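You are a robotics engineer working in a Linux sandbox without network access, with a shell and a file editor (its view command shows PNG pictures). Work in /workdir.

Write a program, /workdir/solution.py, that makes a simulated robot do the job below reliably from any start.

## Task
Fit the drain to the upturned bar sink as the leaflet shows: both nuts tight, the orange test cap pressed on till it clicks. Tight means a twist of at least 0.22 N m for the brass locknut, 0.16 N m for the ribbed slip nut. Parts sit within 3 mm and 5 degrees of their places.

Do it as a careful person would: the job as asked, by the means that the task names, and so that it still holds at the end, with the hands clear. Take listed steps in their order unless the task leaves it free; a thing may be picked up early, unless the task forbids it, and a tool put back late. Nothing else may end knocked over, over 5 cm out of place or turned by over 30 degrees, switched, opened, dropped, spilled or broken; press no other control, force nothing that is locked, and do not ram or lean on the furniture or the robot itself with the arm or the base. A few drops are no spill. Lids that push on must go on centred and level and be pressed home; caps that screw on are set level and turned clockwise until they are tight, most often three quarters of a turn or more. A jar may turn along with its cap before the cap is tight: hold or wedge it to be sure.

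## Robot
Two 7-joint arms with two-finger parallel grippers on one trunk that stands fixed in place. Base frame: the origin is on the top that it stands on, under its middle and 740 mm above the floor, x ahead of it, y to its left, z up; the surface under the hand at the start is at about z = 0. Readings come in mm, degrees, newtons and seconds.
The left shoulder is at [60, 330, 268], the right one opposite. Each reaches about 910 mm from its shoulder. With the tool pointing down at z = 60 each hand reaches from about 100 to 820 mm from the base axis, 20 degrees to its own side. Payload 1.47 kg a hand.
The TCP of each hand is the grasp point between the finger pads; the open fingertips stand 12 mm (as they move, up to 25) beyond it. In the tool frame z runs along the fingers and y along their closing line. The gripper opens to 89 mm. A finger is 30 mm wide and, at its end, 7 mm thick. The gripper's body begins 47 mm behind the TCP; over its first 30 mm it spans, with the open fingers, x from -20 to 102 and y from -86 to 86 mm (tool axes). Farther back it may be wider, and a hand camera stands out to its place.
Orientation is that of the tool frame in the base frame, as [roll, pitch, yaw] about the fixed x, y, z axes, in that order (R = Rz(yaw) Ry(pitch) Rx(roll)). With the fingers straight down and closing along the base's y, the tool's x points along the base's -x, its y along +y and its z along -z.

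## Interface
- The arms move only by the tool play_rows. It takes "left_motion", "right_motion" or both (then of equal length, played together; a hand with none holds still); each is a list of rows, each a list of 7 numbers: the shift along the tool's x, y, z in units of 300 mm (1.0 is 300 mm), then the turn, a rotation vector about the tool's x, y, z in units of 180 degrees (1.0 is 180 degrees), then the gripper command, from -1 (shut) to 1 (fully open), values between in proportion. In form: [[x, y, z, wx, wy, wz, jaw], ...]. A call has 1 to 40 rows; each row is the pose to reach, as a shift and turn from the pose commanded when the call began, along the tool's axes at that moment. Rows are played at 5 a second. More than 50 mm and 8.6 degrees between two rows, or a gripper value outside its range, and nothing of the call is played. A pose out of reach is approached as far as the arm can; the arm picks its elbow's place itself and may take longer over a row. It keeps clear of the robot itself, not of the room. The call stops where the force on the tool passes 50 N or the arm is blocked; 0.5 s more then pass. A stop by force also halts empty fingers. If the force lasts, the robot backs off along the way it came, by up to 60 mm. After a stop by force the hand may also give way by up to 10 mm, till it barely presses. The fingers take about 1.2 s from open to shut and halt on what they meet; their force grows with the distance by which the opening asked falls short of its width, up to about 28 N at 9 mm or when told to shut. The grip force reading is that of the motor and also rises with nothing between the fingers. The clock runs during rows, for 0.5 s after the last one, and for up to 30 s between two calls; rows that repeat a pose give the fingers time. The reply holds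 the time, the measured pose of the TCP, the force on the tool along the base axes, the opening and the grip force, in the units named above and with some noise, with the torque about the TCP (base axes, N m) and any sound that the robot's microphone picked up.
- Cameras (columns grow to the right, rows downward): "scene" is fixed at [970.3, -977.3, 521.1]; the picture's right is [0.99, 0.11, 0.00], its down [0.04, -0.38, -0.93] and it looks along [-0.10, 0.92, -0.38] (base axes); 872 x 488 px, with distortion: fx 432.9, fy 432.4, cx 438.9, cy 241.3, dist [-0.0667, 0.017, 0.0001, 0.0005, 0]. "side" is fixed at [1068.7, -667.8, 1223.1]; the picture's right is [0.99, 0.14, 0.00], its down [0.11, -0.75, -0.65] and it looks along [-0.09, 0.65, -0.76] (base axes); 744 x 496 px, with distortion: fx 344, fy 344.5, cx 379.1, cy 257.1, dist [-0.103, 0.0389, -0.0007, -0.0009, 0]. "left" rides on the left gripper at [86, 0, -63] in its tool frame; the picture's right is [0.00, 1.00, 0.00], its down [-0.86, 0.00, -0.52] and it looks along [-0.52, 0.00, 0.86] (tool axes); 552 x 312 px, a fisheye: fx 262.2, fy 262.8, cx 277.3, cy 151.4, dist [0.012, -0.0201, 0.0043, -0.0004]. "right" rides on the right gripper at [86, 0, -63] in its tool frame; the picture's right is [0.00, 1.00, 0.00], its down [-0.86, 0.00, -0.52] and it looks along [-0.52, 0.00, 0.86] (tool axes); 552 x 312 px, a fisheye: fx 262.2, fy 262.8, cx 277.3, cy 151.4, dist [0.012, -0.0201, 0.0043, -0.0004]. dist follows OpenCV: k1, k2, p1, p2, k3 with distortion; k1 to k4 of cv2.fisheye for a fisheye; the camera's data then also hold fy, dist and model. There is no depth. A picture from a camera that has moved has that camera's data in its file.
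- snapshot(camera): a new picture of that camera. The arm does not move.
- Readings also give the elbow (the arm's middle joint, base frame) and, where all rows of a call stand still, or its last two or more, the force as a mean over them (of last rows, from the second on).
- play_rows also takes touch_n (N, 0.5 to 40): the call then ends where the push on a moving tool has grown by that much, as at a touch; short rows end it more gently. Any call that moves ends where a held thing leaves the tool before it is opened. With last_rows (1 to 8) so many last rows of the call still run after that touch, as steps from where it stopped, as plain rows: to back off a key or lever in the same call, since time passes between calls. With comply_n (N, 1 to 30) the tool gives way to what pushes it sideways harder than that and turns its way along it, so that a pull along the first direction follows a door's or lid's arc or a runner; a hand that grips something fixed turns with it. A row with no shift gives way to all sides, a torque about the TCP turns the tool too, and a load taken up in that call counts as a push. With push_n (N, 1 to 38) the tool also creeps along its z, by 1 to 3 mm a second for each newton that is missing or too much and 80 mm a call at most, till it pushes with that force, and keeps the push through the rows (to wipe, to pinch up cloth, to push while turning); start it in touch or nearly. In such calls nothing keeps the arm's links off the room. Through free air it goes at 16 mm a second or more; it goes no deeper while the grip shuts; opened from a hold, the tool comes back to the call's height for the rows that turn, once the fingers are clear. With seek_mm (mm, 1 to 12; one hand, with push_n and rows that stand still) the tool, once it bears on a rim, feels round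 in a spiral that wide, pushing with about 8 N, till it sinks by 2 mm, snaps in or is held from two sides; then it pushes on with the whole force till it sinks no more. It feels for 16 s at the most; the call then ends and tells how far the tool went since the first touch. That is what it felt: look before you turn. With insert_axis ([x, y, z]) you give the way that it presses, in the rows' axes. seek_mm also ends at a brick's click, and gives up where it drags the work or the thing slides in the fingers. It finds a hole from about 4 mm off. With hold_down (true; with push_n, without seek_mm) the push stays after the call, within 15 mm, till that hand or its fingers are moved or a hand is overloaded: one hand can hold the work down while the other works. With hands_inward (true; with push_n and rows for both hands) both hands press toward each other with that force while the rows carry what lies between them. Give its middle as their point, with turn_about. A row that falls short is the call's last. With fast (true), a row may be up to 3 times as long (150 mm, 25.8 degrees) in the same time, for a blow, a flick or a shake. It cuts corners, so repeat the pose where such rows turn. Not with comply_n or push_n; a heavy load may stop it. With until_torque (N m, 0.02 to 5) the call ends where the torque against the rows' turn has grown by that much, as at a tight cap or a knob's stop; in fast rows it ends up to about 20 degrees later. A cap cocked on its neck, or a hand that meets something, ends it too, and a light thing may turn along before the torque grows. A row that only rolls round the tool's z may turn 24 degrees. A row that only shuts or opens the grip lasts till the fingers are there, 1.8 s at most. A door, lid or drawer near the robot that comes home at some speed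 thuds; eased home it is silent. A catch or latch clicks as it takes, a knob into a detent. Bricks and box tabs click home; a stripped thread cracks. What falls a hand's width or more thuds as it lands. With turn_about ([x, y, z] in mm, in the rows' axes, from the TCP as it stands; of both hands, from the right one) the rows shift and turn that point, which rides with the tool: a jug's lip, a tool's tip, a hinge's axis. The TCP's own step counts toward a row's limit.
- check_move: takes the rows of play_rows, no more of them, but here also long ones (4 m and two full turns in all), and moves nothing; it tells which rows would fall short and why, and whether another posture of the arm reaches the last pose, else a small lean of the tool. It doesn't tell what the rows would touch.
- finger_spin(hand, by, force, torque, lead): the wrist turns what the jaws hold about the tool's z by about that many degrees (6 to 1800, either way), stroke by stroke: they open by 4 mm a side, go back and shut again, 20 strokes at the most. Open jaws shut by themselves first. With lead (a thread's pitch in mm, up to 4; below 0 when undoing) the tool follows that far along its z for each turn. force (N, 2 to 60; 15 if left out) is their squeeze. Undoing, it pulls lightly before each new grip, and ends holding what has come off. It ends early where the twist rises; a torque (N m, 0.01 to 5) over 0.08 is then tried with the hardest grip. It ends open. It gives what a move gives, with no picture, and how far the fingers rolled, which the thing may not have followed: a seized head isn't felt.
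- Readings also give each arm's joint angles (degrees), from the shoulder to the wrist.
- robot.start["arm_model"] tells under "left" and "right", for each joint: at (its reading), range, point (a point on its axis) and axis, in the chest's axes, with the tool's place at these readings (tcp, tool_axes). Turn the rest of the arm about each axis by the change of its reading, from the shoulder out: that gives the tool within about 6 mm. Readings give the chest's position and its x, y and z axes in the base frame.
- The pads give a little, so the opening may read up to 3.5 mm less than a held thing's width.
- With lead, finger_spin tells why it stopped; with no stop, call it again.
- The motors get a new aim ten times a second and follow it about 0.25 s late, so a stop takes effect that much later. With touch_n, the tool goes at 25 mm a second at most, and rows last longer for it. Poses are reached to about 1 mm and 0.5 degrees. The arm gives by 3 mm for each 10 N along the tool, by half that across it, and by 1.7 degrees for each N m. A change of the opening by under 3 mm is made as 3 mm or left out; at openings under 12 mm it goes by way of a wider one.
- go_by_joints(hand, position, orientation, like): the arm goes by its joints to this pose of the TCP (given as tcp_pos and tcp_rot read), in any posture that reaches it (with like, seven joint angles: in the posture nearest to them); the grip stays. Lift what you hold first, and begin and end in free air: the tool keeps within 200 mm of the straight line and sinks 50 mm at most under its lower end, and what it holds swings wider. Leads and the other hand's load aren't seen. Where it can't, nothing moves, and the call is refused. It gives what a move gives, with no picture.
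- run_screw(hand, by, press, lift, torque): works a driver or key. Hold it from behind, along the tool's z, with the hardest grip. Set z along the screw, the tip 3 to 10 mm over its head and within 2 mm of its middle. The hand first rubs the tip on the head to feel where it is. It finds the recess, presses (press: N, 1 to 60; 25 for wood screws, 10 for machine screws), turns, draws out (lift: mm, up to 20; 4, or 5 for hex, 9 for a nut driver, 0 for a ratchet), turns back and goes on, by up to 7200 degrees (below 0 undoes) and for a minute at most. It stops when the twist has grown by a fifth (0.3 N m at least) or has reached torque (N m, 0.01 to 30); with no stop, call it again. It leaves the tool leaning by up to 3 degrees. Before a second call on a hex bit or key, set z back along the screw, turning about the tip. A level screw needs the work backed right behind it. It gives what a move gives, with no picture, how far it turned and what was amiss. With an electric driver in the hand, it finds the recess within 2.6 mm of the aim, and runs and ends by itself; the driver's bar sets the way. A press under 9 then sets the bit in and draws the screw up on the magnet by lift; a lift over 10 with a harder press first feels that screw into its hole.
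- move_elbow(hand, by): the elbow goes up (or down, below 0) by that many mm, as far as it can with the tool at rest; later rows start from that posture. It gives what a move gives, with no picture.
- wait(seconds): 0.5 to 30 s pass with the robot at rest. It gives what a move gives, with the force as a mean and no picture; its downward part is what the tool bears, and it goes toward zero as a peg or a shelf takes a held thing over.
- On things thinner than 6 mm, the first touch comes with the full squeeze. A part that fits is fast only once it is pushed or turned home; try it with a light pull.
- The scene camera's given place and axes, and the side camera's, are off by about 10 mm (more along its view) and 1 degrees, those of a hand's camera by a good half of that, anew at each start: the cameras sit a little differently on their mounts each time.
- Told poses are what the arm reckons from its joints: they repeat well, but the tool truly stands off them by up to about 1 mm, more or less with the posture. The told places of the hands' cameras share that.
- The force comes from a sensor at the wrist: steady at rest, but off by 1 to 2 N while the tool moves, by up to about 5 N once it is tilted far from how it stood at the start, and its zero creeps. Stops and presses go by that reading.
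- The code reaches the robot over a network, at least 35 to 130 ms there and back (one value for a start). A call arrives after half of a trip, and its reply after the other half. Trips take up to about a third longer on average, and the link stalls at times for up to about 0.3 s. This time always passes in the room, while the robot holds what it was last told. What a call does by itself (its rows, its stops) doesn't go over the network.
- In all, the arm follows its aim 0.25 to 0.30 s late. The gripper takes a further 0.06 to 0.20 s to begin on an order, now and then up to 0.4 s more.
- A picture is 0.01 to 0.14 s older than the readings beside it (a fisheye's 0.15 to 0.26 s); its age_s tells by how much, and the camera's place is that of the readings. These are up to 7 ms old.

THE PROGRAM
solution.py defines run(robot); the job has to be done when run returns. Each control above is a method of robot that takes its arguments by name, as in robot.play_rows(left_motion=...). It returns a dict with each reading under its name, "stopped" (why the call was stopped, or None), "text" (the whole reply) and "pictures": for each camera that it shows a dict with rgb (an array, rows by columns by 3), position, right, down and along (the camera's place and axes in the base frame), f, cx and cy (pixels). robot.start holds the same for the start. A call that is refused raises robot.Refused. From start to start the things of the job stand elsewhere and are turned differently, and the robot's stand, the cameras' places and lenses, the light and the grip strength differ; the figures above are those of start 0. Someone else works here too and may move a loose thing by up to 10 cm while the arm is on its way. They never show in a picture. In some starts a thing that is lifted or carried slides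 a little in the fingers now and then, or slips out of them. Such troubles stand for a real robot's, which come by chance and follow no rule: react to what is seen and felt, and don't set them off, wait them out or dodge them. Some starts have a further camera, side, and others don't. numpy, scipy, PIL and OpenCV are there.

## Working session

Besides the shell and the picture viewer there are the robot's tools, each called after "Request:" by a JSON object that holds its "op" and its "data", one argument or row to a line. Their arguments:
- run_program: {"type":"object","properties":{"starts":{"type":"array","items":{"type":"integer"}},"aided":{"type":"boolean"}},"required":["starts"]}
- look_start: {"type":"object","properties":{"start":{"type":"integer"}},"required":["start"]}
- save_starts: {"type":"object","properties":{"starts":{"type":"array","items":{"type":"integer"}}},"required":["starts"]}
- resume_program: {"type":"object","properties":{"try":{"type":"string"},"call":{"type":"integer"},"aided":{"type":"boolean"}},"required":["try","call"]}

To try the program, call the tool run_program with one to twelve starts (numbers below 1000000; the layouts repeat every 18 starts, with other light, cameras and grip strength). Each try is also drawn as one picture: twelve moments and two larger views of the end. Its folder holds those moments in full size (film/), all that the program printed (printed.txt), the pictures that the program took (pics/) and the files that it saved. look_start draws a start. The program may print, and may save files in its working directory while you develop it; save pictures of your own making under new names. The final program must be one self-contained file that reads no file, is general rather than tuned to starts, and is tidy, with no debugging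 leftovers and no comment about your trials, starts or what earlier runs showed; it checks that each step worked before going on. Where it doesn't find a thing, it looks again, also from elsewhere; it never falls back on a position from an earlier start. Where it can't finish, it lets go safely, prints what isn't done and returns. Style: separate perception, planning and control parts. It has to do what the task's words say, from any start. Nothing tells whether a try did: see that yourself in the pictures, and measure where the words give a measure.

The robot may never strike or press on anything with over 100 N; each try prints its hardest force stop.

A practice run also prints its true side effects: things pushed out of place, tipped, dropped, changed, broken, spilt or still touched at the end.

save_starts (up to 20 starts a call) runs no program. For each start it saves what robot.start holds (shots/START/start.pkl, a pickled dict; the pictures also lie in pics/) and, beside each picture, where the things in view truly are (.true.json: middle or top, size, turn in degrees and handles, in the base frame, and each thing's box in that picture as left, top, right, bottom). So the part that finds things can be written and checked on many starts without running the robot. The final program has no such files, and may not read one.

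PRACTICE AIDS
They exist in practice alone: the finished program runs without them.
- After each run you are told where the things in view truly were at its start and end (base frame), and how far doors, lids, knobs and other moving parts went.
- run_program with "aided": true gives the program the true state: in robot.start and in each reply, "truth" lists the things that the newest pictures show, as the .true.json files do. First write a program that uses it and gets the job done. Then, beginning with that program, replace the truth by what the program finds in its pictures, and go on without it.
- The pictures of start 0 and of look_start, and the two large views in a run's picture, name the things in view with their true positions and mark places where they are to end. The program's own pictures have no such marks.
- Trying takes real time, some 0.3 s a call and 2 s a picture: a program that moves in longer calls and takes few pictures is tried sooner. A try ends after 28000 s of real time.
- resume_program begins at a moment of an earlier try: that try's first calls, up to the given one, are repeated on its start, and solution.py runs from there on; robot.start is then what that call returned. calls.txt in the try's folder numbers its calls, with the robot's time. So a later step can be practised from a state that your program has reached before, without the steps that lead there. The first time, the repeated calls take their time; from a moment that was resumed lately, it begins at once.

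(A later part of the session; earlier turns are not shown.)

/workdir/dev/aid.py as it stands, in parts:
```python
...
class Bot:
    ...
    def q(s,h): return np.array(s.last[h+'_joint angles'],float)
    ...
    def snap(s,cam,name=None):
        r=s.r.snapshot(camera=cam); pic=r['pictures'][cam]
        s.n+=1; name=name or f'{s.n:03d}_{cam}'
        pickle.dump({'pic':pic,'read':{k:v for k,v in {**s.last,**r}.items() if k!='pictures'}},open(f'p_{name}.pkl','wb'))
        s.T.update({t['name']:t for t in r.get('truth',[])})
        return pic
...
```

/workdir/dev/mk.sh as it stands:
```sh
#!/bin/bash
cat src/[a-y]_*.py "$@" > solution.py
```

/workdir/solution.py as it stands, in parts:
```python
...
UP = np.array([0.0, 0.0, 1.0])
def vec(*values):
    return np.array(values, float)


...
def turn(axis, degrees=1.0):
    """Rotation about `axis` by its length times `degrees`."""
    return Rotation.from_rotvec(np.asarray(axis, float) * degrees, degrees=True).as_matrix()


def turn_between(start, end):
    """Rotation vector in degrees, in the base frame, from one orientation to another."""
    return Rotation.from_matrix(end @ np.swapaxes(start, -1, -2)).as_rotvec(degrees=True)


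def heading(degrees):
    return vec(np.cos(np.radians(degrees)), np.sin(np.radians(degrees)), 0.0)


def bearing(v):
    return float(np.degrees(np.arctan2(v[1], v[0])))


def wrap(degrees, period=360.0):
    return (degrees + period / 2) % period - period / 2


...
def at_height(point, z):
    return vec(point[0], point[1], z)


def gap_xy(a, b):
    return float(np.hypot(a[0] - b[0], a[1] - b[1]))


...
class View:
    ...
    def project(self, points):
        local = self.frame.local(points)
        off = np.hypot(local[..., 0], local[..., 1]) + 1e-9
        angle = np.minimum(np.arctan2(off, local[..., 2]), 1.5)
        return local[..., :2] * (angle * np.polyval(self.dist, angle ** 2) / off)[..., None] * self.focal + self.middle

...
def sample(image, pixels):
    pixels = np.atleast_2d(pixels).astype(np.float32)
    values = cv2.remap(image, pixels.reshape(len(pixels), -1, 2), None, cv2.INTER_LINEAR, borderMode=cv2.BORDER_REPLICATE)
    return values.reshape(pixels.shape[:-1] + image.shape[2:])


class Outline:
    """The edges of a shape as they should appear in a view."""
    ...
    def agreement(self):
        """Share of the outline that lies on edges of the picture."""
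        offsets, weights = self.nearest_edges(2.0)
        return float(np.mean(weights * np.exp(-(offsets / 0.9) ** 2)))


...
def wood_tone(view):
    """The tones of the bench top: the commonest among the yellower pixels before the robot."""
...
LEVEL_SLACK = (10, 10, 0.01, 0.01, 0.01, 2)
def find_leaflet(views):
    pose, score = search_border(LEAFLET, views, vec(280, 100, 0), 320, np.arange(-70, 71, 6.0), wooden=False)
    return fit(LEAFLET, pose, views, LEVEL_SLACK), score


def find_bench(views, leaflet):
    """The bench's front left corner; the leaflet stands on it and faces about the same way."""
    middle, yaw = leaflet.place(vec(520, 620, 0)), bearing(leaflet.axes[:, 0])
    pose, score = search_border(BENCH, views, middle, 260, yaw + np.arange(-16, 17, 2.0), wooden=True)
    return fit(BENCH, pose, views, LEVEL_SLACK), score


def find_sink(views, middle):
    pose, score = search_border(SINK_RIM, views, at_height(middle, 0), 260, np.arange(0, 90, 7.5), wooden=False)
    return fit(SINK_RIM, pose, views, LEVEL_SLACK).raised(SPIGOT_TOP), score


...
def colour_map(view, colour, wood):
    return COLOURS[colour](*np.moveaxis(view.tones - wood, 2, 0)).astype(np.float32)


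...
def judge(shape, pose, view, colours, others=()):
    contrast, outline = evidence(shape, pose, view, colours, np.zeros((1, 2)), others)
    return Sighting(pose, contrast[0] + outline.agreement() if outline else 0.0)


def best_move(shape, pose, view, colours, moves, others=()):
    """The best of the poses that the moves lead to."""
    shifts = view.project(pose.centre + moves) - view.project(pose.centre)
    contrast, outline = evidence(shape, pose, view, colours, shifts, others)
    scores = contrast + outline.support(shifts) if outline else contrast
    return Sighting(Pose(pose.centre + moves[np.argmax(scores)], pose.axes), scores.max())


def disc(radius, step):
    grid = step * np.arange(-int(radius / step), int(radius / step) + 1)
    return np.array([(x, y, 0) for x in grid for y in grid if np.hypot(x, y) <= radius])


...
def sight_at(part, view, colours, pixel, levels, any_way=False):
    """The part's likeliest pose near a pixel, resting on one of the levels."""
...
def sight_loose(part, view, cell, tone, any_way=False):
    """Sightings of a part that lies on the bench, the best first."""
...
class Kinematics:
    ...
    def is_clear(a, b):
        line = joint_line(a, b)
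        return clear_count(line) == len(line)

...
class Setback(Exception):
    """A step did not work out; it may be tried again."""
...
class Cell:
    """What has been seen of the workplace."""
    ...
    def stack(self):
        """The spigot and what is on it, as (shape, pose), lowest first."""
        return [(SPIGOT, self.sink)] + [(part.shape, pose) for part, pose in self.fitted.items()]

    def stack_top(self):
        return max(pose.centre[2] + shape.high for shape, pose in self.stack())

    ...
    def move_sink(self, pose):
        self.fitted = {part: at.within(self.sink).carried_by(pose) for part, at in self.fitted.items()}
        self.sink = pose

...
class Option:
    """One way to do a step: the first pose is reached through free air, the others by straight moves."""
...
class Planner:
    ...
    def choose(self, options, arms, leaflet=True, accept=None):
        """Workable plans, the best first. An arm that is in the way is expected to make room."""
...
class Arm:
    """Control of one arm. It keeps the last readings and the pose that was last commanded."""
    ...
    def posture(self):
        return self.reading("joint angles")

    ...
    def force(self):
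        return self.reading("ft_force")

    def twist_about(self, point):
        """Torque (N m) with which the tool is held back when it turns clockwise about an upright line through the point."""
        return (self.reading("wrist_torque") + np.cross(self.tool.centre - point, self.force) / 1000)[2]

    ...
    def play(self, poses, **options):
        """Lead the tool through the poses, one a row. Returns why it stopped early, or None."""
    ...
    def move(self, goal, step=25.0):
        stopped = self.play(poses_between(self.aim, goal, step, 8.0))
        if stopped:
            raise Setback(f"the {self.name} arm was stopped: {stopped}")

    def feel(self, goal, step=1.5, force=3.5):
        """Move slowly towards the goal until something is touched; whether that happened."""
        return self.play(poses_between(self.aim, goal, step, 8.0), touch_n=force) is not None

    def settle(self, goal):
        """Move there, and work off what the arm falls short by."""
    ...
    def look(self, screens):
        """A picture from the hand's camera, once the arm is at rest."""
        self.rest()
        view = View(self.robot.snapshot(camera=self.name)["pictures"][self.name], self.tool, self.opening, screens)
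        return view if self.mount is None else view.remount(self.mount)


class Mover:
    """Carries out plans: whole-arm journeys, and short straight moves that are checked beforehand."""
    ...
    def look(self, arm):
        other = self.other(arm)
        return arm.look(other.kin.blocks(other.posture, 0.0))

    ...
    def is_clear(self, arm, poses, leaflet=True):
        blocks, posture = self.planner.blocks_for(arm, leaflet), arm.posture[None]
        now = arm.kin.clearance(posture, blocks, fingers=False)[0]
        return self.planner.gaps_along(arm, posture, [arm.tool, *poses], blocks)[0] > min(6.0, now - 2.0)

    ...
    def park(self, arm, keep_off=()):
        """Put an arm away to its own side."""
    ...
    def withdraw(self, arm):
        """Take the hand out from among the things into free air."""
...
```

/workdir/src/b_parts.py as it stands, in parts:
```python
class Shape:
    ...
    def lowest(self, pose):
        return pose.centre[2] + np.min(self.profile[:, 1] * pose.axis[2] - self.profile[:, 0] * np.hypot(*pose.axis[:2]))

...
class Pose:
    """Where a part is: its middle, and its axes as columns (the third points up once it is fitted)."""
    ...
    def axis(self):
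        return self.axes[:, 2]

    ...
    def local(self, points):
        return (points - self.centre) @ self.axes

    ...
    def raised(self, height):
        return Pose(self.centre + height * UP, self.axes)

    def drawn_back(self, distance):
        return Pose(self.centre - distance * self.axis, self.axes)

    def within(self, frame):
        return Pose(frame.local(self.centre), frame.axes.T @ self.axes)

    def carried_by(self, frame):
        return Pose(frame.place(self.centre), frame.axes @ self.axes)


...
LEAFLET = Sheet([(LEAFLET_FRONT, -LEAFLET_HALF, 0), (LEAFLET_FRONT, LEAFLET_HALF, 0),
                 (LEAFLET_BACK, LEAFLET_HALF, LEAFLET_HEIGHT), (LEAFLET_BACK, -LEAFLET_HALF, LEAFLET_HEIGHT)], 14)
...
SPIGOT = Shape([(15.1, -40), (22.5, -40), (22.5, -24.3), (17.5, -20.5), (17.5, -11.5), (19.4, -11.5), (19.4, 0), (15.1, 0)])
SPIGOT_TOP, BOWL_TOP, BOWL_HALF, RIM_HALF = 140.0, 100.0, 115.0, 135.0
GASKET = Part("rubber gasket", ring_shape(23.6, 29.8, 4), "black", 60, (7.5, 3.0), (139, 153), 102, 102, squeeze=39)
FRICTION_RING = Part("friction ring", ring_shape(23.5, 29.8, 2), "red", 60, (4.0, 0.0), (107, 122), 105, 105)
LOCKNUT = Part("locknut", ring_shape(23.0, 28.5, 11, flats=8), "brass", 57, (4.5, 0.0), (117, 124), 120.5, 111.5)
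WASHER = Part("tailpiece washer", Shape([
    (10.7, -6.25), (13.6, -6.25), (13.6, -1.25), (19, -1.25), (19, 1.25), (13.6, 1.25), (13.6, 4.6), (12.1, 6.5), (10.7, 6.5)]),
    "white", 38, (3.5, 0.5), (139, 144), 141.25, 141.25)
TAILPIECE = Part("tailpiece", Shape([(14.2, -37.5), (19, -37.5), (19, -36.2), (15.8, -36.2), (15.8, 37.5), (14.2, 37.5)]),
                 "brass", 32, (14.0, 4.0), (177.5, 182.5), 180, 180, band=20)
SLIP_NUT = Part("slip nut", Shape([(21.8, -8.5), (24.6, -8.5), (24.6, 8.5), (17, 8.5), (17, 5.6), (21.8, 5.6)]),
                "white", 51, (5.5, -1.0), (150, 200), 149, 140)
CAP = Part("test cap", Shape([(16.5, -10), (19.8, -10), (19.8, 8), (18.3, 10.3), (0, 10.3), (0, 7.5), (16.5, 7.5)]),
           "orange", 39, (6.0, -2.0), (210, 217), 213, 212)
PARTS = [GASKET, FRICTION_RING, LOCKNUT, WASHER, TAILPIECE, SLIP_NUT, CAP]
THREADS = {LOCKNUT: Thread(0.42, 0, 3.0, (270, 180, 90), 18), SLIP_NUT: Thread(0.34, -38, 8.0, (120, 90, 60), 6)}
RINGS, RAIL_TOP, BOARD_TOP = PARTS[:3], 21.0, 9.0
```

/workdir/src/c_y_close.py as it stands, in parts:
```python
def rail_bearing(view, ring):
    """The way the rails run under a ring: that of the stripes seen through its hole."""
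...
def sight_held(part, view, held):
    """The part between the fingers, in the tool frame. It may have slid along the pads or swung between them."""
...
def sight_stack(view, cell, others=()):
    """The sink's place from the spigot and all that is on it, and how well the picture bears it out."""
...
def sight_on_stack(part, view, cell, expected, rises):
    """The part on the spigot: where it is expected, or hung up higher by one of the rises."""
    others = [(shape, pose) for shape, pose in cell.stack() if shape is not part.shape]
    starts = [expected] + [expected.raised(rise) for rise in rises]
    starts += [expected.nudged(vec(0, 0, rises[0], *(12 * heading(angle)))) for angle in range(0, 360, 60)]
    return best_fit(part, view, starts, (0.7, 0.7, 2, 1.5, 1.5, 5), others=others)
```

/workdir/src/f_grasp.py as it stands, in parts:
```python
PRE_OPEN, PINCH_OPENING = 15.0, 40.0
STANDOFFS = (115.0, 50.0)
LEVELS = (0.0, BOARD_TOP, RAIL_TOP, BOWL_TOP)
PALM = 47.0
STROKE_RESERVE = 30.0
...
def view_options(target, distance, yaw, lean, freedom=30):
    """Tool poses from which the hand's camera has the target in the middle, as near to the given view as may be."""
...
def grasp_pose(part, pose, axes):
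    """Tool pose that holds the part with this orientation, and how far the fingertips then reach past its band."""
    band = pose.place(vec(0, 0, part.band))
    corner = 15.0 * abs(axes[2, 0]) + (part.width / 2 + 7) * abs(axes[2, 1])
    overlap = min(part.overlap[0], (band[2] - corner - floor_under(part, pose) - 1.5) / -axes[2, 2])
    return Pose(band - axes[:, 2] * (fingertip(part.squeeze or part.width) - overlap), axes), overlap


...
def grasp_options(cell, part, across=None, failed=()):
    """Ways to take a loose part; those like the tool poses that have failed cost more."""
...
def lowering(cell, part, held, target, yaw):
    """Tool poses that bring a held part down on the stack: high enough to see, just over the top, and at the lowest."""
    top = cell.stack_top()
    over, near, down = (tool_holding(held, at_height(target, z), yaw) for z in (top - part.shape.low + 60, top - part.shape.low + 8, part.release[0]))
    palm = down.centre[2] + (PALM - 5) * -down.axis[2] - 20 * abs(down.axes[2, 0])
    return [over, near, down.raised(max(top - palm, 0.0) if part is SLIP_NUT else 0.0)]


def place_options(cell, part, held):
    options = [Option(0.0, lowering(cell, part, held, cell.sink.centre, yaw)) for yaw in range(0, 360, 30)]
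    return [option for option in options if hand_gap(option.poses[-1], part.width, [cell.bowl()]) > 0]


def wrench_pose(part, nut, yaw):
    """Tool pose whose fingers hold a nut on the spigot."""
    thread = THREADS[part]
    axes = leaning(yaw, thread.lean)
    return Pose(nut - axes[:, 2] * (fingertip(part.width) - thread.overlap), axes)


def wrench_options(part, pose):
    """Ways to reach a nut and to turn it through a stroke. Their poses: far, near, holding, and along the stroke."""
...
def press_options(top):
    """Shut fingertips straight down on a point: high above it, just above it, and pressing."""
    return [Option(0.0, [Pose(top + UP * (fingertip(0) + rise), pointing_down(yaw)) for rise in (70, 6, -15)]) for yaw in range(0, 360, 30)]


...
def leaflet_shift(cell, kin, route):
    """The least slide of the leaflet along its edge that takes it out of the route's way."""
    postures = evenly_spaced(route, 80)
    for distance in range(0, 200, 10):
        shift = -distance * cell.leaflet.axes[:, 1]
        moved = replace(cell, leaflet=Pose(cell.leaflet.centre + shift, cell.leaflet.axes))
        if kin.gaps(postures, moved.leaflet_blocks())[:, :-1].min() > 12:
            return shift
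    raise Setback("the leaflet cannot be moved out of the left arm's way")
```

View /workdir/pics/m.png

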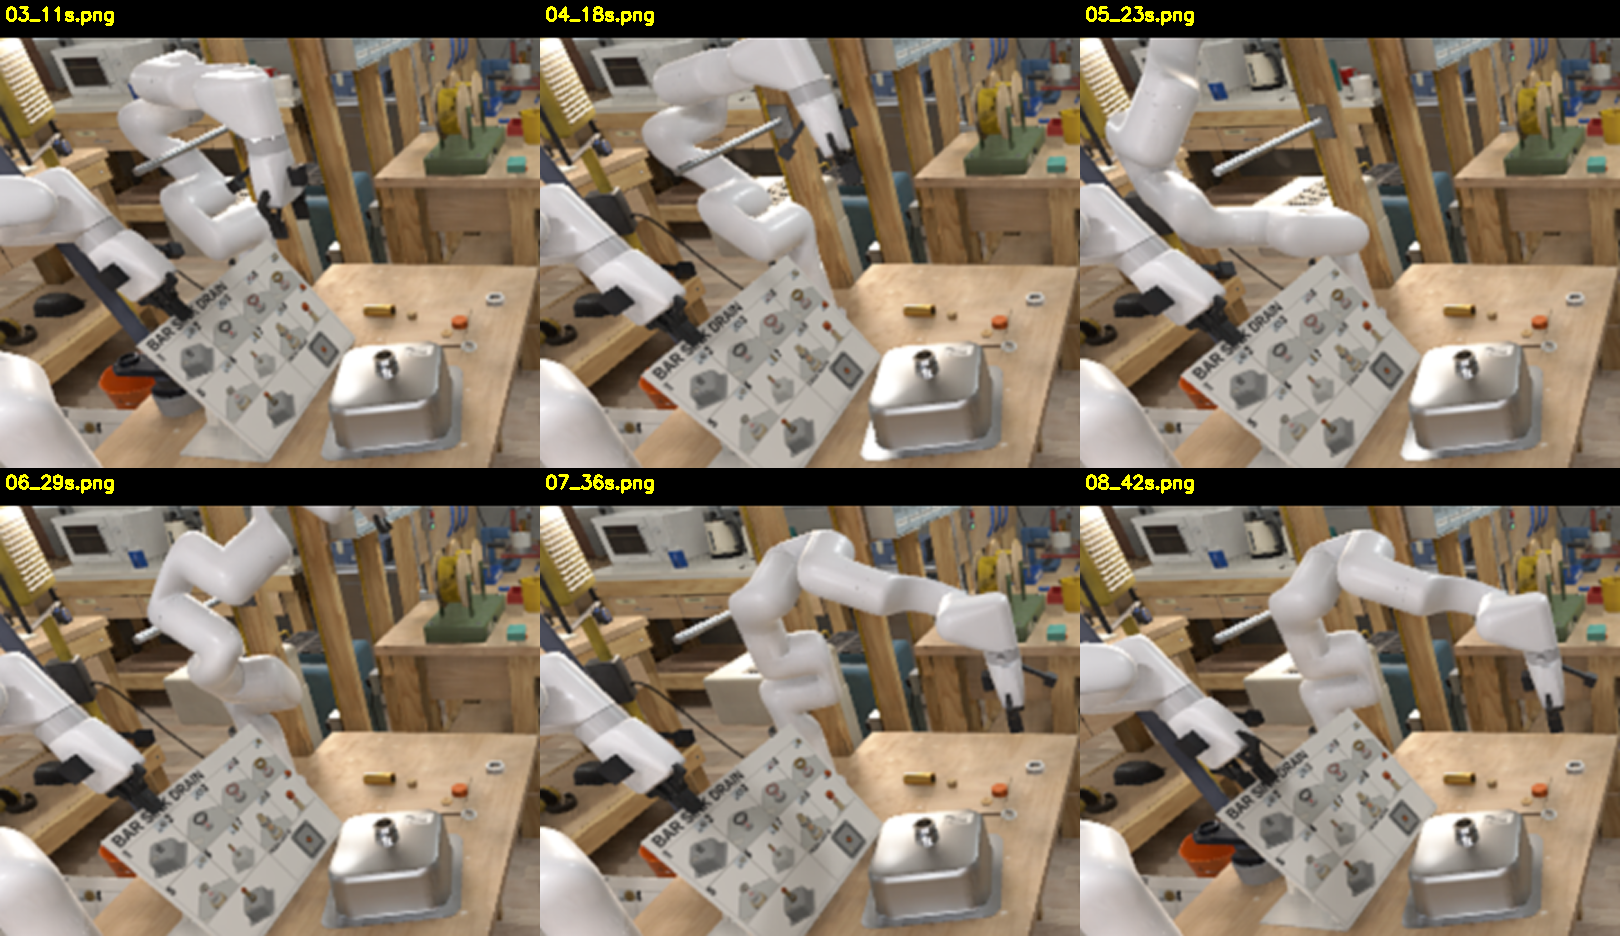

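```bash
cd /workdir; sed -i 's/moved.leaflet_blocks())\[:, :-1\].min() > 12:/moved.leaflet_blocks())[:, :-1].min() > 32:/' src/f_grasp.py
cat >> src/c_y_close.py <<'E'


def refine(part, pose, views):
    """The pose of a resting part from close views: nearly level counts as level, and it stands on one of the levels."""
    shape = part.shape
    pose = fit(shape, pose, views, (5, 5, 3, 5, 5, 10))
    tilt_slack = 0.05 if pose.tilt < 5 else 3.0
    if pose.tilt < 5:
        pose = Pose(pose.centre, turn(UP, bearing(pose.axes[:, 0])))
    drop = min((shape.lowest(pose) - level for level in LEVELS), key=abs)
    if abs(drop) < 4.4:
        ray = pose.centre - views[-1].frame.centre
        pose = Pose(pose.centre - drop * ray / ray[2], pose.axes)
    return fit(shape, pose, views, (3, 3, 0.1 if abs(drop) < 4.4 else 2, tilt_slack, tilt_slack, 5), reaches=(2.5, 2, 1.5))


def sight_again(part, view, expected):
    """A loose part in a close view, looked for near where it is expected."""
    colours = colour_map(view, part.colour, wood_tone(view))
    step = np.linalg.norm(expected.centre - view.frame.centre) / view.focal[0] * 1.5
    shifted = best_move(part.shape, expected, view, colours, disc(24, step)).pose
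    levels = [level for level in LEVELS if abs(level - part.shape.lowest(expected)) < 14]
    fresh = sight_at(part, view, colours, view.project(shifted.centre), levels, expected.tilt > 40 and part is not TAILPIECE)
    found = [judge(part.shape, refine(part, pose, [view]), view, colours) for pose in (expected, shifted, fresh.pose)]
    return max(found, key=lambda sighting: sighting.score)


def shows_gasket(view, held):
    """Whether the gasket, which the fingers squeeze into an oval, crosses the line between them on the camera's side."""
    points = held.centre + np.array([[(x, y, 0) for y in np.arange(-6, 7)] for x in np.arange(20, 48)])
    return sample(colour_map(view, GASKET.colour, wood_tone(view)), view.project(view.tool.place(points))).mean(axis=1).max() > 0.6
E
python - <<'E'
p='/workdir/src/f_grasp.py'; s=open(p).read()
s=s.replace("LEVELS = (0.0, BOARD_TOP, RAIL_TOP, BOWL_TOP)\n",""); open(p,'w').write(s)
p='/workdir/src/b_parts.py'; s=open(p).read()
s+="LEVELS = (0.0, BOARD_TOP, RAIL_TOP, BOWL_TOP)\n"; open(p,'w').write(s)
E
cat > src/i_scout.py <<'E'


class Scout:
    """Takes the hand cameras to where they see things, and keeps the cell up to date."""
    OVERVIEWS = (((400, 0, 0), 90), ((480, -20, 0), 0), ((480, -150, 0), 45), ((480, 100, 0), 30))
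    SPIGOT_VIEWS = ((300, 0, 24), (190, -70, 0), (190, 20, 0), (190, 110, 12))
    SEARCH_SPOTS = ((0, 330), (0, -300), (-130, 430), (130, 430), (130, 200), (-130, 220), (130, -200), (-130, -200), (130, 0), (-130, 0))
    SEEN, STACK_SEEN, SEATED = 1.0, 0.25, 0.8

    def __init__(self, mover):
        self.mover, self.cell = mover, mover.cell

    def view_of(self, arms, target, distance, yaw, lean, freedom=30):
        arm = self.mover.start(view_options(target, distance, yaw, lean, freedom), arms).arm
        arm.grip(0.0)
        return self.mover.look(arm)

    def survey(self):
        """Find sink, leaflet, bench and parts with the right hand, which is free from the start."""
        cell, right, views = self.cell, self.mover.right, []
        for target, yaw in self.OVERVIEWS:
            views.append(self.view_of([right], vec(*target), 640, yaw, 31, 15))
            if len(views) > 1:
                (sink, sink_score), (leaflet, leaflet_score) = find_sink(views, vec(450, 0, 0)), find_leaflet(views)
                if sink_score > 0.3 and leaflet_score > 0.25:
                    break
        else:
            raise Setback("the sink and the leaflet were not both found")
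        cell.sink, cell.leaflet = sink, leaflet
        close = self.calibrate(right, views)
        cell.leaflet = fit(LEAFLET, find_leaflet(views)[0], views + close, LEVEL_SLACK)
        cell.bench = find_bench(views + close, cell.leaflet)[0]
        self.spot_parts(views[-1])
        self.spot_parts(close[0])

    def calibrate(self, arm, earlier=()):
        """Find how the camera sits on its hand from views of the bare spigot; returns those views."""
        side, views = -np.sign(arm.kin.shoulder[1]), []
        for distance, yaw, lean in self.SPIGOT_VIEWS:
            views.append(self.view_of([arm], self.cell.sink.centre, distance, side * yaw, lean, 60))
        mount, sink = calibrate([*earlier, *views], self.cell.sink)
        if np.median([Outline(SPIGOT, sink, view).agreement() for view in views]) < self.STACK_SEEN:
            raise Setback("the spigot was not found")
        arm.mount, self.cell.sink = mount, sink
        return views

    def spot_parts(self, view, any_way=False):
        """Note the parts that the view shows among those whose place is not known; each spot holds one part."""
        cell, tone = self.cell, wood_tone(view)
        wanted = [part for part in PARTS if part not in cell.loose and part not in cell.fitted]
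        found = [(sighting, part) for part in wanted for sighting in sight_loose(part, view, cell, tone, any_way)]
        for sighting, part in sorted(found, key=lambda pair: -pair[0].score):
            free = all(gap_xy(sighting.pose.centre, pose.centre) > 30 for pose in cell.loose.values())
            if sighting.score > self.SEEN and free and part not in cell.loose:
                cell.loose[part] = sighting.pose

    def search(self, part, last_seen):
        """Look for a part where it was last seen, on the spigot, and then all over the bench."""
        cell = self.cell
        spots = [at_height(cell.sink.centre, 0) + cell.bench.axes @ vec(x, y, 0) for x, y in self.SEARCH_SPOTS]
        spots = spots if last_seen is None else [at_height(last_seen, 0)] + sorted(spots, key=lambda spot: gap_xy(spot, last_seen))
        for spot in spots:
            try:
                view = self.view_of(self.mover.arms, spot, 400, 0, 24, 180)
            except Setback:
                continue
            self.spot_parts(view)
            if part not in cell.loose:
                self.spot_parts(view, any_way=True)
            if part in cell.loose:
                return
        raise Setback(f"the {part.name} was not found")

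    def look_closer(self, arm, part, views):
        """Add a view of a loose part, and correct its pose. Views from before it was moved are dropped."""
        cell, view = self.cell, self.mover.look(arm)
        before = cell.loose.pop(part)
        sighting = sight_again(part, view, before)
        if sighting.score < self.SEEN:
            self.spot_parts(view)
            raise Setback(f"the {part.name} is no longer where it was")
        views[:] = [*views, view] if gap_xy(sighting.pose.centre, before.centre) < 5 else [view]
        cell.loose[part] = refine(part, sighting.pose, views)

    def check_stack(self, view, others=()):
        """Correct the sink's place from a view of the stack."""
        sighting = sight_stack(view, self.cell, others)
        if sighting.score < self.STACK_SEEN:
            raise Setback("the sink is no longer where it was")
        self.cell.move_sink(sighting.pose)

    def check_on_stack(self, view, part, height):
        """Whether the part sits level on the spigot at that height; what is seen of it is noted."""
        cell = self.cell
        expected = Pose(at_height(cell.sink.centre, height), cell.fitted[part].axes)
        sighting = sight_on_stack(part, view, cell, expected, (4, 8, 14, -5))
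        if sighting.score < self.SEATED:
            del cell.fitted[part]
            raise Setback(f"the {part.name} is not seen on the spigot")
        cell.fitted[part] = pose = sighting.pose
        return abs(pose.centre[2] - height) < 2.8 and pose.tilt < 5 and gap_xy(pose.centre, cell.sink.centre) < 3
E
cat > src/j_fitter.py <<'E'


@dataclass
class Grasp:
    part: Part
    arm: Arm
    held: Pose    # the part in the tool frame
    origin: Pose  # the tool when it took the part
    width: float


class Fitter:
    """The handwork: taking, placing, screwing down and pressing on."""
    PROBES = [np.zeros(3)] + [radius * heading(angle + 30 * i) for i, radius in enumerate((1.3, 2.5)) for angle in (0, 180, 60, 240, 120, 300)]
    SNUG, MOST_TURNS, HARDEST_PRESS = 0.15, 6.0, 44.0

    def __init__(self, mover, scout):
        self.mover, self.scout, self.cell = mover, scout, mover.cell
        self.grasp = None
        self.failed_grasps = []

    def take(self, part):
        cell, views = self.cell, []
        across = bearing(cell.bench.axes[:, 0]) if self.on_rails(part) else None
        arm = self.go_to_part(part, across).arm
        arm.grip(part.width + PRE_OPEN)
        for _ in range(6):
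            self.scout.look_closer(arm, part, views)
            across = rail_bearing(views[0], cell.loose[part]) - 90 if self.on_rails(part) else None
            option = self.nearby_grasp(arm, part, across)
            if option is None:
                arm, views = self.go_to_part(part, across).arm, []
                arm.grip(part.width + PRE_OPEN)
                continue
            was_near = np.linalg.norm(option.poses[1].centre - arm.tool.centre) < 8
            arm.settle(option.poses[1])
            if was_near:
                return self.close_on(arm, part, option.poses[2])
        raise Setback(f"the {part.name} is not seen in the same place twice")

    def on_rails(self, part):
        return part in RINGS and abs(part.shape.lowest(self.cell.loose[part]) - RAIL_TOP) < 5

    def go_to_part(self, part, across):
        pose, verdicts = self.cell.loose[part], {}
        if pose.tilt > (120 if part is TAILPIECE else 60):
            raise Setback(f"the {part.name} lies the wrong way up")

        def can_place(plan):
            held = pose.within(plan.option.poses[-1])
            key = plan.arm.name, round(10 * held.axis[0])
            if key not in verdicts:
                verdicts[key] = bool(self.mover.planner.choose(place_options(self.cell, part, held), [plan.arm]))
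            return verdicts[key]

        return self.mover.start(grasp_options(self.cell, part, across, self.failed_grasps), self.mover.arms, accept=can_place)

    def nearby_grasp(self, arm, part, across):
        """The best grasp that a short straight move leads to, or None."""
        options, tool = grasp_options(self.cell, part, across, self.failed_grasps), arm.tool
        turns = [np.linalg.norm(turn_between(tool.axes, option.poses[1].axes)) for option in options]
        near = [(option.cost + 0.8 * angle, option) for option, angle in zip(options, turns)
                if angle < 35 and np.linalg.norm(np.cross(option.poses[1].centre - tool.centre, tool.axis)) < 45]
        for _, option in sorted(near, key=lambda pair: pair[0])[:4]:
            if self.mover.is_clear(arm, option.poses[1:]):
                return option
        return None

    def close_on(self, arm, part, goal):
        """Go down round the part, grip it, lift it and see that it has come along."""
        pose, above, aim = self.cell.loose[part], arm.aim, goal.within(goal.drawn_back(STANDOFFS[1])).carried_by(arm.aim)
        self.failed_grasps.append(goal)
        if arm.feel(aim, step=3.0, force=4.0):
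            arm.move(arm.aim.drawn_back(1.0))
            overlap = grasp_pose(part, pose, goal.axes)[1] - (goal.centre - arm.tool.centre) @ goal.axis
            if overlap < part.overlap[1]:
                arm.move(above)
                raise Setback(f"a finger met something beside the {part.name}")
        held = pose.within(arm.tool)
        arm.grip(part.squeeze)
        if not part.squeeze and abs(arm.opening - part.width) > 3.5:
            arm.grip(part.width + PRE_OPEN)
            arm.move(above)
            raise Setback(f"the fingers did not close on the {part.name}")
        self.grasp = Grasp(part, arm, Pose(held.centre * vec(1, 0, 1), held.axes), arm.tool, arm.opening)
        del self.cell.loose[part]
        arm.move(arm.aim.raised(25), step=8.0)
        arm.move(arm.aim.drawn_back(50))
        self.check_held(self.mover.look(arm))
        self.failed_grasps.pop()

    def check_held(self, view):
        """See that the part is still between the fingers, and how."""
        grasp = self.grasp
        if grasp.part is GASKET:
            present = shows_gasket(view, grasp.held)
        else:
            present = grasp.arm.opening > grasp.width - 6
            sighting = sight_held(grasp.part, view, grasp.held)
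            if present and sighting.score > self.scout.SEATED:
                grasp.held = sighting.pose
        if not present:
            self.grasp = None
            raise Setback(f"the {grasp.part.name} is not in the hand")

    def put_back(self):
        """Set the held part down where it was taken."""
        grasp, arm = self.grasp, self.grasp.arm
        poses = [grasp.origin.raised(25).drawn_back(70), grasp.origin.raised(25), grasp.origin]
        self.mover.start([Option(0.0, poses)], [arm])
        arm.move(poses[1])
        arm.feel(poses[2].raised(-3))
        self.cell.loose[grasp.part] = grasp.held.carried_by(arm.tool)
        self.release(arm)
        arm.move(arm.aim.drawn_back(70))

    def release(self, arm):
        arm.grip(self.grasp.part.width + PRE_OPEN)
        self.grasp = None

    def place(self):
        """Lower the held part onto the stack and let it go there; whether it then rests as it should."""
        cell, grasp = self.cell, self.grasp
        part, arm = grasp.part, grasp.arm
        self.mover.start(place_options(cell, part, grasp.held), [arm])
        view = self.mover.look(arm)
        self.check_held(view)
        hiding = [(part.shape, grasp.held.carried_by(view.tool))]
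        self.scout.check_stack(view, hiding)
        target = cell.sink.centre
        if TAILPIECE in cell.fitted:
            tube = cell.fitted[TAILPIECE]
            tube = fit(TAILPIECE.shape, tube, [view], (1.5, 1.5, 0.1, 1, 1, 0.1), hiding + [item for item in cell.stack() if item[1] is not tube])
            target = tube.place(vec(0, 0, TAILPIECE.shape.high))
        over, near, down = lowering(cell, part, grasp.held, target, bearing(arm.tool.axes[:, 1]) + 90)
        if not self.mover.is_clear(arm, [over, near, down]):
            raise Setback(f"the {part.name} cannot be lowered as it is held")
        arm.move(over)
        arm.settle(near)
        if not self.lower(arm, down.within(near).carried_by(arm.aim)):
            arm.move(over)
            raise Setback(f"the {part.name} did not go on")
        cell.fitted[part] = Pose(at_height(cell.sink.centre, part.rest), turn(UP, bearing(grasp.held.carried_by(arm.tool).axes[:, 0])))
        self.release(arm)
        arm.move(arm.aim.raised(max(cell.stack_top() + 75 - arm.aim.centre[2], 40)))
        return self.scout.check_on_stack(self.mover.look(arm), part, part.rest)

    def lower(self, arm, goal):
        """Feel the part down; where it bears on a rim, try again a little to the side."""
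        part, held = self.grasp.part, self.grasp.held
        for offset in self.PROBES:
            aside = Pose(goal.centre + offset, goal.axes)
            arm.move(Pose(at_height(aside.centre, arm.aim.centre[2]), goal.axes))
            arm.feel(aside)
            if held.carried_by(arm.tool).centre[2] < part.release[1]:
                return True
            arm.move(arm.aim.raised(3.0))
        return False

    def screw_down(self, part):
        """Turn a nut that rests on its thread stroke by stroke until it is tight; whether it is then seen on its seat."""
        thread, nut = THREADS[part], at_height(self.cell.sink.centre, self.cell.fitted[part].centre[2])
        plan = self.mover.start(wrench_options(part, Pose(nut, self.cell.fitted[part].axes)), self.mover.arms)
        arm, (far, near, first), stroke = plan.arm, plan.option.poses[:3], plan.option.stroke
        arm.grip(part.width + 11)
        self.scout.check_stack(self.mover.look(arm))
        nut = at_height(self.cell.sink.centre, nut[2])
        wrench = Wrench(arm, part, nut, bearing(first.axes[:, 1]) + 90)
        arm.settle(wrench.pose().drawn_back(55))
        if not wrench.engage():
            arm.move(near)
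            raise Setback(f"the fingers did not get round the {part.name}")
        tight = False
        while not tight and wrench.turned < 360 * self.MOST_TURNS:
            wrench.grip()
            tight = wrench.turn_to(stroke, until=self.SNUG) and wrench.tighten(stroke + STROKE_RESERVE)
            wrench.let_go()
            self.cell.fitted[part] = Pose(wrench.nut, turn(UP, wrench.yaw - wrench.angle + 22.5))
            wrench.go_back()
        arm.move(wrench.pose().drawn_back(55))
        seated = self.scout.check_on_stack(self.mover.look(arm), part, part.seat)
        arm.move(far)
        return tight and seated

    def press_cap(self, snaps_before):
        """Press the cap home with the shut fingertips, harder and harder until it is heard to snap."""
        top = self.cell.fitted[CAP].place(vec(0, 0, CAP.shape.high))
        plan = self.mover.start(press_options(top), self.mover.arms)
        arm, (high, near, deep) = plan.arm, plan.option.poses
        arm.grip(0.0)
        arm.settle(near)
        idle = arm.force[2]
        arm.feel(near.raised(-12))
        for _ in range(14):
            push = arm.force[2] - idle
            if push > self.HARDEST_PRESS or (self.snaps() > snaps_before and push > 15):
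                break
            if arm.play([arm.aim.raised(-2.0)] * 2):
                break
        arm.move(high)
        arm.grip(60.0)
        return self.scout.check_on_stack(self.mover.look(arm), CAP, CAP.seat) and self.snaps() > snaps_before

    def snaps(self):
        return sum(arm.snaps for arm in self.mover.arms)


class Wrench:
    """A hand used as a wrench on a nut. `angle` counts clockwise from where a stroke begins."""

    def __init__(self, arm, part, nut, yaw):
        self.arm, self.part, self.thread = arm, part, THREADS[part]
        self.nut, self.yaw, self.angle, self.turned = nut, yaw, 0.0, 0.0
        self.idle = 0.0

    def pose(self, angle=0.0, sunk=0.0):
        return wrench_pose(self.part, self.nut - sunk * UP, self.yaw - angle)

    def engage(self):
        self.arm.feel(self.pose(), step=3.0, force=5.0)
        return np.linalg.norm(self.arm.tool.centre - self.pose().centre) < 4

    def grip(self):
        self.idle = self.arm.twist_about(self.nut)
        self.arm.grip(0.0)
        if abs(self.arm.opening - self.part.width) > 5:
            self.let_go()
            raise Setback(f"the fingers did not close on the {self.part.name}")

    def let_go(self):
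        self.arm.grip(self.part.width + 11)

    def sinking(self, degrees):
        return min(self.thread.pitch * degrees / 360, self.nut[2] - self.part.seat)

    def turn_to(self, end, until):
        """Turn the nut on, following its thread; whether the twist rose by `until` before the end."""
        start = self.angle
        angles = np.linspace(start, end, int((end - start) / self.thread.pace) + 2)[1:]
        stopped = self.arm.play([self.pose(angle, self.sinking(angle - start)) for angle in angles], until_torque=until)
        self.advance(wrap(self.yaw - 90 - bearing(self.arm.tool.axes[:, 1]) - (start + end) / 2) + (start + end) / 2 if stopped else end)
        return stopped is not None

    def advance(self, angle):
        self.nut = self.nut - UP * self.sinking(angle - self.angle)
        self.turned, self.angle = self.turned + angle - self.angle, angle

    def tighten(self, end):
        """Creep on, leaning on the nut so that the sink stays put; whether the twist wanted was reached twice."""
        reached = 0
        while self.angle < end - 3 and reached < 2:
            self.arm.play([self.pose(self.angle + step, 2.5) for step in (1.5, 3.0)])
            self.advance(self.angle + 3.0)
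            reached += self.arm.twist_about(self.nut) - self.idle > self.thread.twist
        return reached == 2

    def go_back(self):
        """Turn the open hand back to the stroke's start, or to the first of the nut's flats after it."""
        start = self.angle % 45 if self.part.shape.flats else 0.0
        angles = np.linspace(self.angle, start, int((self.angle - start) / (1.25 * self.thread.pace)) + 2)
        if self.arm.play([self.pose(angle) for angle in angles]):
            raise Setback(f"the open hand caught on the {self.part.name}")
        self.angle = start
E
cat > src/k_job.py <<'E'


class Job:
    """The steps in the leaflet's order; a step that does not work out is tried again from what is then seen."""
    MOST_SETBACKS = 8

    def __init__(self, robot):
        readings = dict(robot.start)
        self.cell = Cell()
        self.mover = Mover(self.cell, Arm(robot, readings, "right"), Arm(robot, readings, "left"))
        self.scout = Scout(self.mover)
        self.fitter = Fitter(self.mover, self.scout)
        self.done = []
        self.last_seen = {}
        self.snaps_before_cap = 0

    def run(self):
        try:
            self.persist(self.scout.survey)
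            self.persist(self.mover.unhook)
            self.persist(lambda: self.scout.spot_parts(self.scout.calibrate(self.mover.left)[0]))
            for part in PARTS:
                self.persist(lambda: self.fit(part))
                print(f"Fitted: {part.name}.")
        except Setback as setback:
            print(f"Stopped: {setback}. Not done: {', '.join(part.name for part in PARTS if part not in self.done)}.")
        self.clear_hands()

    def persist(self, step):
        for tries_left in range(self.MOST_SETBACKS, -1, -1):
            try:
                return step()
            except Setback as setback:
                if not tries_left:
                    raise
                print(f"Setback: {setback}.")
                for arm in self.mover.arms:
                    self.mover.withdraw(arm)

    def fit(self, part):
        cell, fitter = self.cell, self.fitter
        if part not in cell.fitted:
            if fitter.grasp is None:
                if part not in cell.loose:
                    self.scout.search(part, self.last_seen.get(part))
                self.last_seen[part] = cell.loose[part].centre
                fitter.take(part)
            self.snaps_before_cap = fitter.snaps()
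            if not fitter.place():
                print(f"The {part.name} is hung up.")
        if part in THREADS and not fitter.screw_down(part):
            raise Setback(f"the {part.name} is not tight on its seat")
        if part is CAP and not fitter.press_cap(self.snaps_before_cap):
            raise Setback("the cap did not snap on")
        self.done.append(part)

    def clear_hands(self):
        try:
            if self.fitter.grasp:
                self.fitter.put_back()
            for arm in self.mover.arms:
                self.mover.withdraw(arm)
                if self.cell.unhooked:
                    self.mover.park(arm)
        except Setback as setback:
            print(f"The hands could not be put away: {setback}.")


def run(robot):
    Job(robot).run()
E
cat > dev/trace.py <<'E'


# ---- development tracing (not part of the final file)
import pickle,time,builtins,traceback,sys
np.set_printoptions(precision=1,suppress=True,linewidth=250)
NAMES={GASKET:'rubber gasket',FRICTION_RING:'friction ring',LOCKNUT:'brass locknut',WASHER:'tailpiece washer',TAILPIECE:'flanged tailpiece',SLIP_NUT:'ribbed slip nut',CAP:'test cap'}
LOG=open('log.txt','w',buffering=1); _print=print
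class Spy:
    def __init__(s,robot): s.r=robot; s.Refused=robot.Refused; s.start=robot.start; s.last=dict(robot.start); s.n=0; s.calls=0; s.T={t['name']:t for t in robot.start.get('truth',[])}; s.job=None
    def __getattr__(s,name):
        def f(**k):
            s.calls+=1
            try: r=getattr(s.r,name)(**k)
            except s.Refused as e: log('   REFUSED',name,str(e)[:300]); raise
            s.last.update(r); s.T.update({t['name']:t for t in r.get('truth',[]) or []})
            if name=='snapshot':
                s.n+=1; cam=k['camera']; a=getattr(s.job.mover,cam,None); tag='/'.join(x.name for x in traceback.extract_stack()[-6:-3])
                pickle.dump({'pic':r['pictures'][cam],'tag':tag[-28:],'mount':a and a.mount,'state':dump_state(s.job),'read':{a:b for a,b in s.last.items() if a!='pictures'}},open(f'p_{s.n:03d}_{cam}.pkl','wb'))
            else:
                ex=[l[:150] for l in r['text'].split('\n') if not l.startswith(('left_','right_','chest','time','taken')) and 'joints allow' not in l and 'so far' not in l and 'as much as was asked' not in l and 'amount asked' not in l]
                if ex:
                    log('   text',name,ex)
                    if any('leant' in e or 'struck' in e for e in ex): _print('CONTACT',s.calls,ex)
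            return r
        return f
def dump_state(j):
    c=j.cell; P=lambda p:p and (p.centre,p.axes); g=j.fitter.grasp
    return dict(bench=P(c.bench),leaflet=P(c.leaflet),sink=P(c.sink),loose={PARTS.index(k):P(v) for k,v in c.loose.items()},fitted={PARTS.index(k):P(v) for k,v in c.fitted.items()},grasp=g and (PARTS.index(g.part),P(g.held)))
def log(*a): _print('#%d p%d %.0fs'%(SPY.calls,SPY.n,SPY.last.get('time',0)),*a,file=LOG)
def print(*a):
    log('>>',*a)
    if not str(a[0]).startswith('Fitted'): _print('#%d'%SPY.calls,*a)
def show(x):
    if isinstance(x,Pose): return '%s t%.1f y%.0f'%(x.centre,x.tilt,bearing(x.axes[:,0]))
    if isinstance(x,Sighting): return '%s s=%.2f'%(show(x.pose),x.score)
    if isinstance(x,Plan): return '%s c%.0f/%.0f q%s %s'%(x.arm.name,x.cost,x.option.cost,x.posture.round().astype(int),show(x.option.poses[-1]))
    if isinstance(x,Option): return 'opt c%.0f %s'%(x.cost,show(x.poses[-1]))
    if isinstance(x,(Part,Arm)): return x.name
    if isinstance(x,(tuple,list)): return '('+', '.join(show(y) for y in x[:3])+')'
    if isinstance(x,(float,np.floating)): return '%.2f'%x
    if isinstance(x,(View,Cell)): return ''
    return str(x)
def true(part):
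    t=SPY.T.get(NAMES.get(part,part)); return '| true %s t%s y%s'%(t['centre'],t['tilt'],t['yaw']) if t else ''
def hook(owner,name,after=None):
    f=owner[name] if isinstance(owner,dict) else getattr(owner,name)
    def g(*a,**k):
        t=time.process_time(); r=f(*a,**k); t=time.process_time()-t
        log(name,after(r,*a) if after else show(r),'[%.0fs]'%t if t>3 else ''); return r
    owner.__setitem__(name,g) if isinstance(owner,dict) else setattr(owner,name,g)
def st(a): return '%s %s F%s w%.1f'%(a.name,a.tool.centre,a.force,a.opening)
G=globals()
for n in ('find_sink','find_leaflet','find_bench','calibrate','rail_bearing','shows_gasket','leaflet_shift'): hook(G,n)
hook(G,'sight_stack',lambda r,*a:show(r)+true('upturned bar sink'))
hook(G,'sight_again',lambda r,p,*a:show(r)+true(p)); hook(G,'sight_on_stack',lambda r,p,*a:p.name+' '+show(r)+true(p))
hook(G,'sight_held',lambda r,p,v,h:'%s from %s ax%.1f to %s ax%.1f'%(p.name,h.centre,57*h.axis[0],show(r),57*r.pose.axis[0])+(' | true %s'%v.tool.local(vec(*SPY.T[NAMES[p]]['centre'])) if NAMES[p] in SPY.T else ''))
hook(Mover,'start'); hook(Mover,'park',lambda r,m,a,*k:'%s %s'%(r,a.name)); hook(Fitter,'nearby_grasp')
hook(Scout,'spot_parts',lambda r,s,*a:' '.join('%s%s%.0f'%(p.name[-4:],q.centre.round().astype(int),q.tilt) for p,q in s.cell.loose.items()))
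hook(Scout,'look_closer',lambda r,s,a,p,v:show(s.cell.loose[p]))
hook(Arm,'feel',lambda r,a,g,*k:'%s %s short %.1f'%(r,st(a),np.linalg.norm(g.centre-a.tool.centre)))
hook(Wrench,'grip',lambda r,w:st(w.arm)+' idle %.2f'%w.idle)
hook(Wrench,'advance',lambda r,w,a:'%.0f turned %.0f z%.1f tw %.2f F%s'%(a,w.turned,w.nut[2],w.arm.twist_about(w.nut)-w.idle,w.arm.force))
hook(Fitter,'press_cap'); hook(Fitter,'screw_down'); hook(Fitter,'place')
def run(robot):
    global SPY
    SPY=Spy(robot); job=SPY.job=Job(SPY); t=time.time()
    try: job.run()
    finally: _print('done %d/7, %d pictures, cpu %.0fs, wall %.0fs'%(len(job.done),SPY.n,time.process_time(),time.time()-t))
E
dev/mk.sh dev/trace.py; python -m pyflakes solution.py 2>/dev/null | head; python -c "import ast;ast.parse(open('solution.py').read())"
```

```text
(no output)
```

Request:
{"op": "run_program", "data": {
  "starts": [0],
  "aided": true
}}

```text
start 0: the program ran to its end; ended at 118 s after 62 calls; force stops 0; side effects: none; picture: runs/024_start0/film.png
truly, at the start (base frame, mm): upturned bar sink middle [492.0, 37.0, 70.0], turned -74.0 degrees; rubber gasket middle [609.0, -223.0, 23.0], turned 101.0 degrees; friction ring middle [544.0, -308.0, 22.0], turned 101.0 degrees; tailpiece washer middle [474.0, 485.0, 6.0], turned 35.0 degrees; flanged tailpiece middle [472.0, 310.0, 47.0], turned 163.0 degrees; brass locknut middle [452.0, -255.0, 27.0], turned 101.0 degrees; ribbed slip nut middle [633.0, 443.0, 9.0], turned -54.0 degrees; test cap middle [346.0, 393.0, 10.0], turned -162.0 degrees; leaflet middle [199.0, -36.0, 133.0], turned 90.0 degrees; pipe board middle [490.0, 360.0, 15.0], turned 90.0 degrees; ring board middle [537.0, -273.0, 11.0], turned 101.0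 degrees
truly, at the end (base frame, mm): upturned bar sink middle [492.0, 37.0, 70.0], turned -74.0 degrees; rubber gasket middle [609.0, -223.0, 23.0], turned 101.0 degrees; friction ring middle [544.0, -308.0, 22.0], turned 101.0 degrees; tailpiece washer middle [474.0, 485.0, 6.0], turned 35.0 degrees; flanged tailpiece middle [472.0, 310.0, 47.0], turned 163.0 degrees; brass locknut middle [452.0, -255.0, 27.0], turned 101.0 degrees; ribbed slip nut middle [633.0, 443.0, 9.0], turned -54.0 degrees; test cap middle [346.0, 393.0, 10.0], turned -162.0 degrees; pipe board middle [490.0, 360.0, 15.0], turned 90.0 degrees; ring board middle [537.0, -273.0, 11.0], turned 101.0 degrees
#57 Setback: no safe way there was found.
#57 Setback: no safe way there was found.
#57 Setback: no safe way there was found.
#57 Setback: no safe way there was found.
#57 Setback: no safe way there was found.
#57 Setback: no safe way there was found.
#57 Setback: no safe way there was found.
#57 Setback: no safe way there was found.
#57 Stopped: no safe way there was found. Not done: rubber gasket, friction ring, locknut, tailpiece washer, tailpiece, slip nut, test cap.
done 0/7, 6 pictures, cpu 238s, wall 347s
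```

```bash
cd /workdir; cut -c1-260 runs/024_start0/log.txt
```

```text
#2 p0 4s start right c4/0 q[ 81 -17 -42  86  13  87 -50] [400.  -39.5 541.7] t149.0 y90 
#7 p1 11s start right c3/0 q[ 82  -8 -27  82 -28  86  51] [440.5 -20.  541.7] t149.0 y0 
#9 p2 12s find_sink ([499.3  33.5 140. ] t0.0 y17, 0.71) 
#9 p2 12s find_leaflet ([206.9 -40.   -0. ] t0.0 y-0, 0.53) 
#10 p2 14s start right c1/0 q[ 73   2 -26 102 -19  60  54] [483.8  33.5 345.1] t156.0 y0 
#13 p3 17s start right c2/0 q[ 59  20 -25  91   9  71 103] [503.5  21.9 239.6] t180.0 y-70 
#21 p4 26s start right c1/0 q[ 59  23 -25  87  10  72  13] [510.9  37.7 239.6] t180.0 y20 
#28 p5 33s start right c2/0 q[ 52  17 -20  96  19  67 -85] [502.3  25.3 240. ] t168.0 y110 
#30 p6 34s calibrate ([-4.5  1.4 -7.3  0.3 -0.2  0.4], [491.6  36.8 140. ] t0.0 y17) 
#30 p6 34s find_leaflet ([198.6 -37.1   0. ] t0.0 y-0, 0.61) 
#30 p6 34s find_bench ([696.9 655.2   0. ] t0.0 y0, 0.35) 
#30 p6 34s spot_parts  cap[346 388  14]2 sket[ 608 -223   23]0 iece[471 311  41]1 ring[ 543 -306   22]0  nut[629 437  12]1 sher[473 476  10]16 knut[ 451 -256   26]1 
#30 p6 34s spot_parts  cap[346 388  14]2 sket[ 608 -223   23]0 iece[471 311  41]1 ring[ 543 -306   22]0  nut[629 437  12]1 sher[473 476  10]16 knut[ 451 -256   26]1 
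#30 p6 34s leaflet_shift [ -0.1 -20.    0. ] 
#34 p6 44s start right c5/0 q[ 57 -54  32 138  -3  85 -12] [141.6 -96.9 270.5] t150.7 y90 
#36 p6 50s feel False right [141.2 -77.1 270. ] F[-0.3 -0.1  0.2] w40.0 short 0.7 
#57 p6 79s >> Setback: no safe way there was found.
#57 p6 79s >> Setback: no safe way there was found.
#57 p6 79s >> Setback: no safe way there was found.
#57 p6 79s >> Setback: no safe way there was found.
#57 p6 79s >> Setback: no safe way there was found.
#57 p6 79s >> Setback: no safe way there was found.
#57 p6 79s >> Setback: no safe way there was found.
#57 p6 79s >> Setback: no safe way there was found.
#57 p6 79s >> Stopped: no safe way there was found. Not done: rubber gasket, friction ring, locknut, tailpiece washer, tailpiece, slip nut, test cap.
#60 p6 114s park True right 
#62 p6 118s park True left 
```

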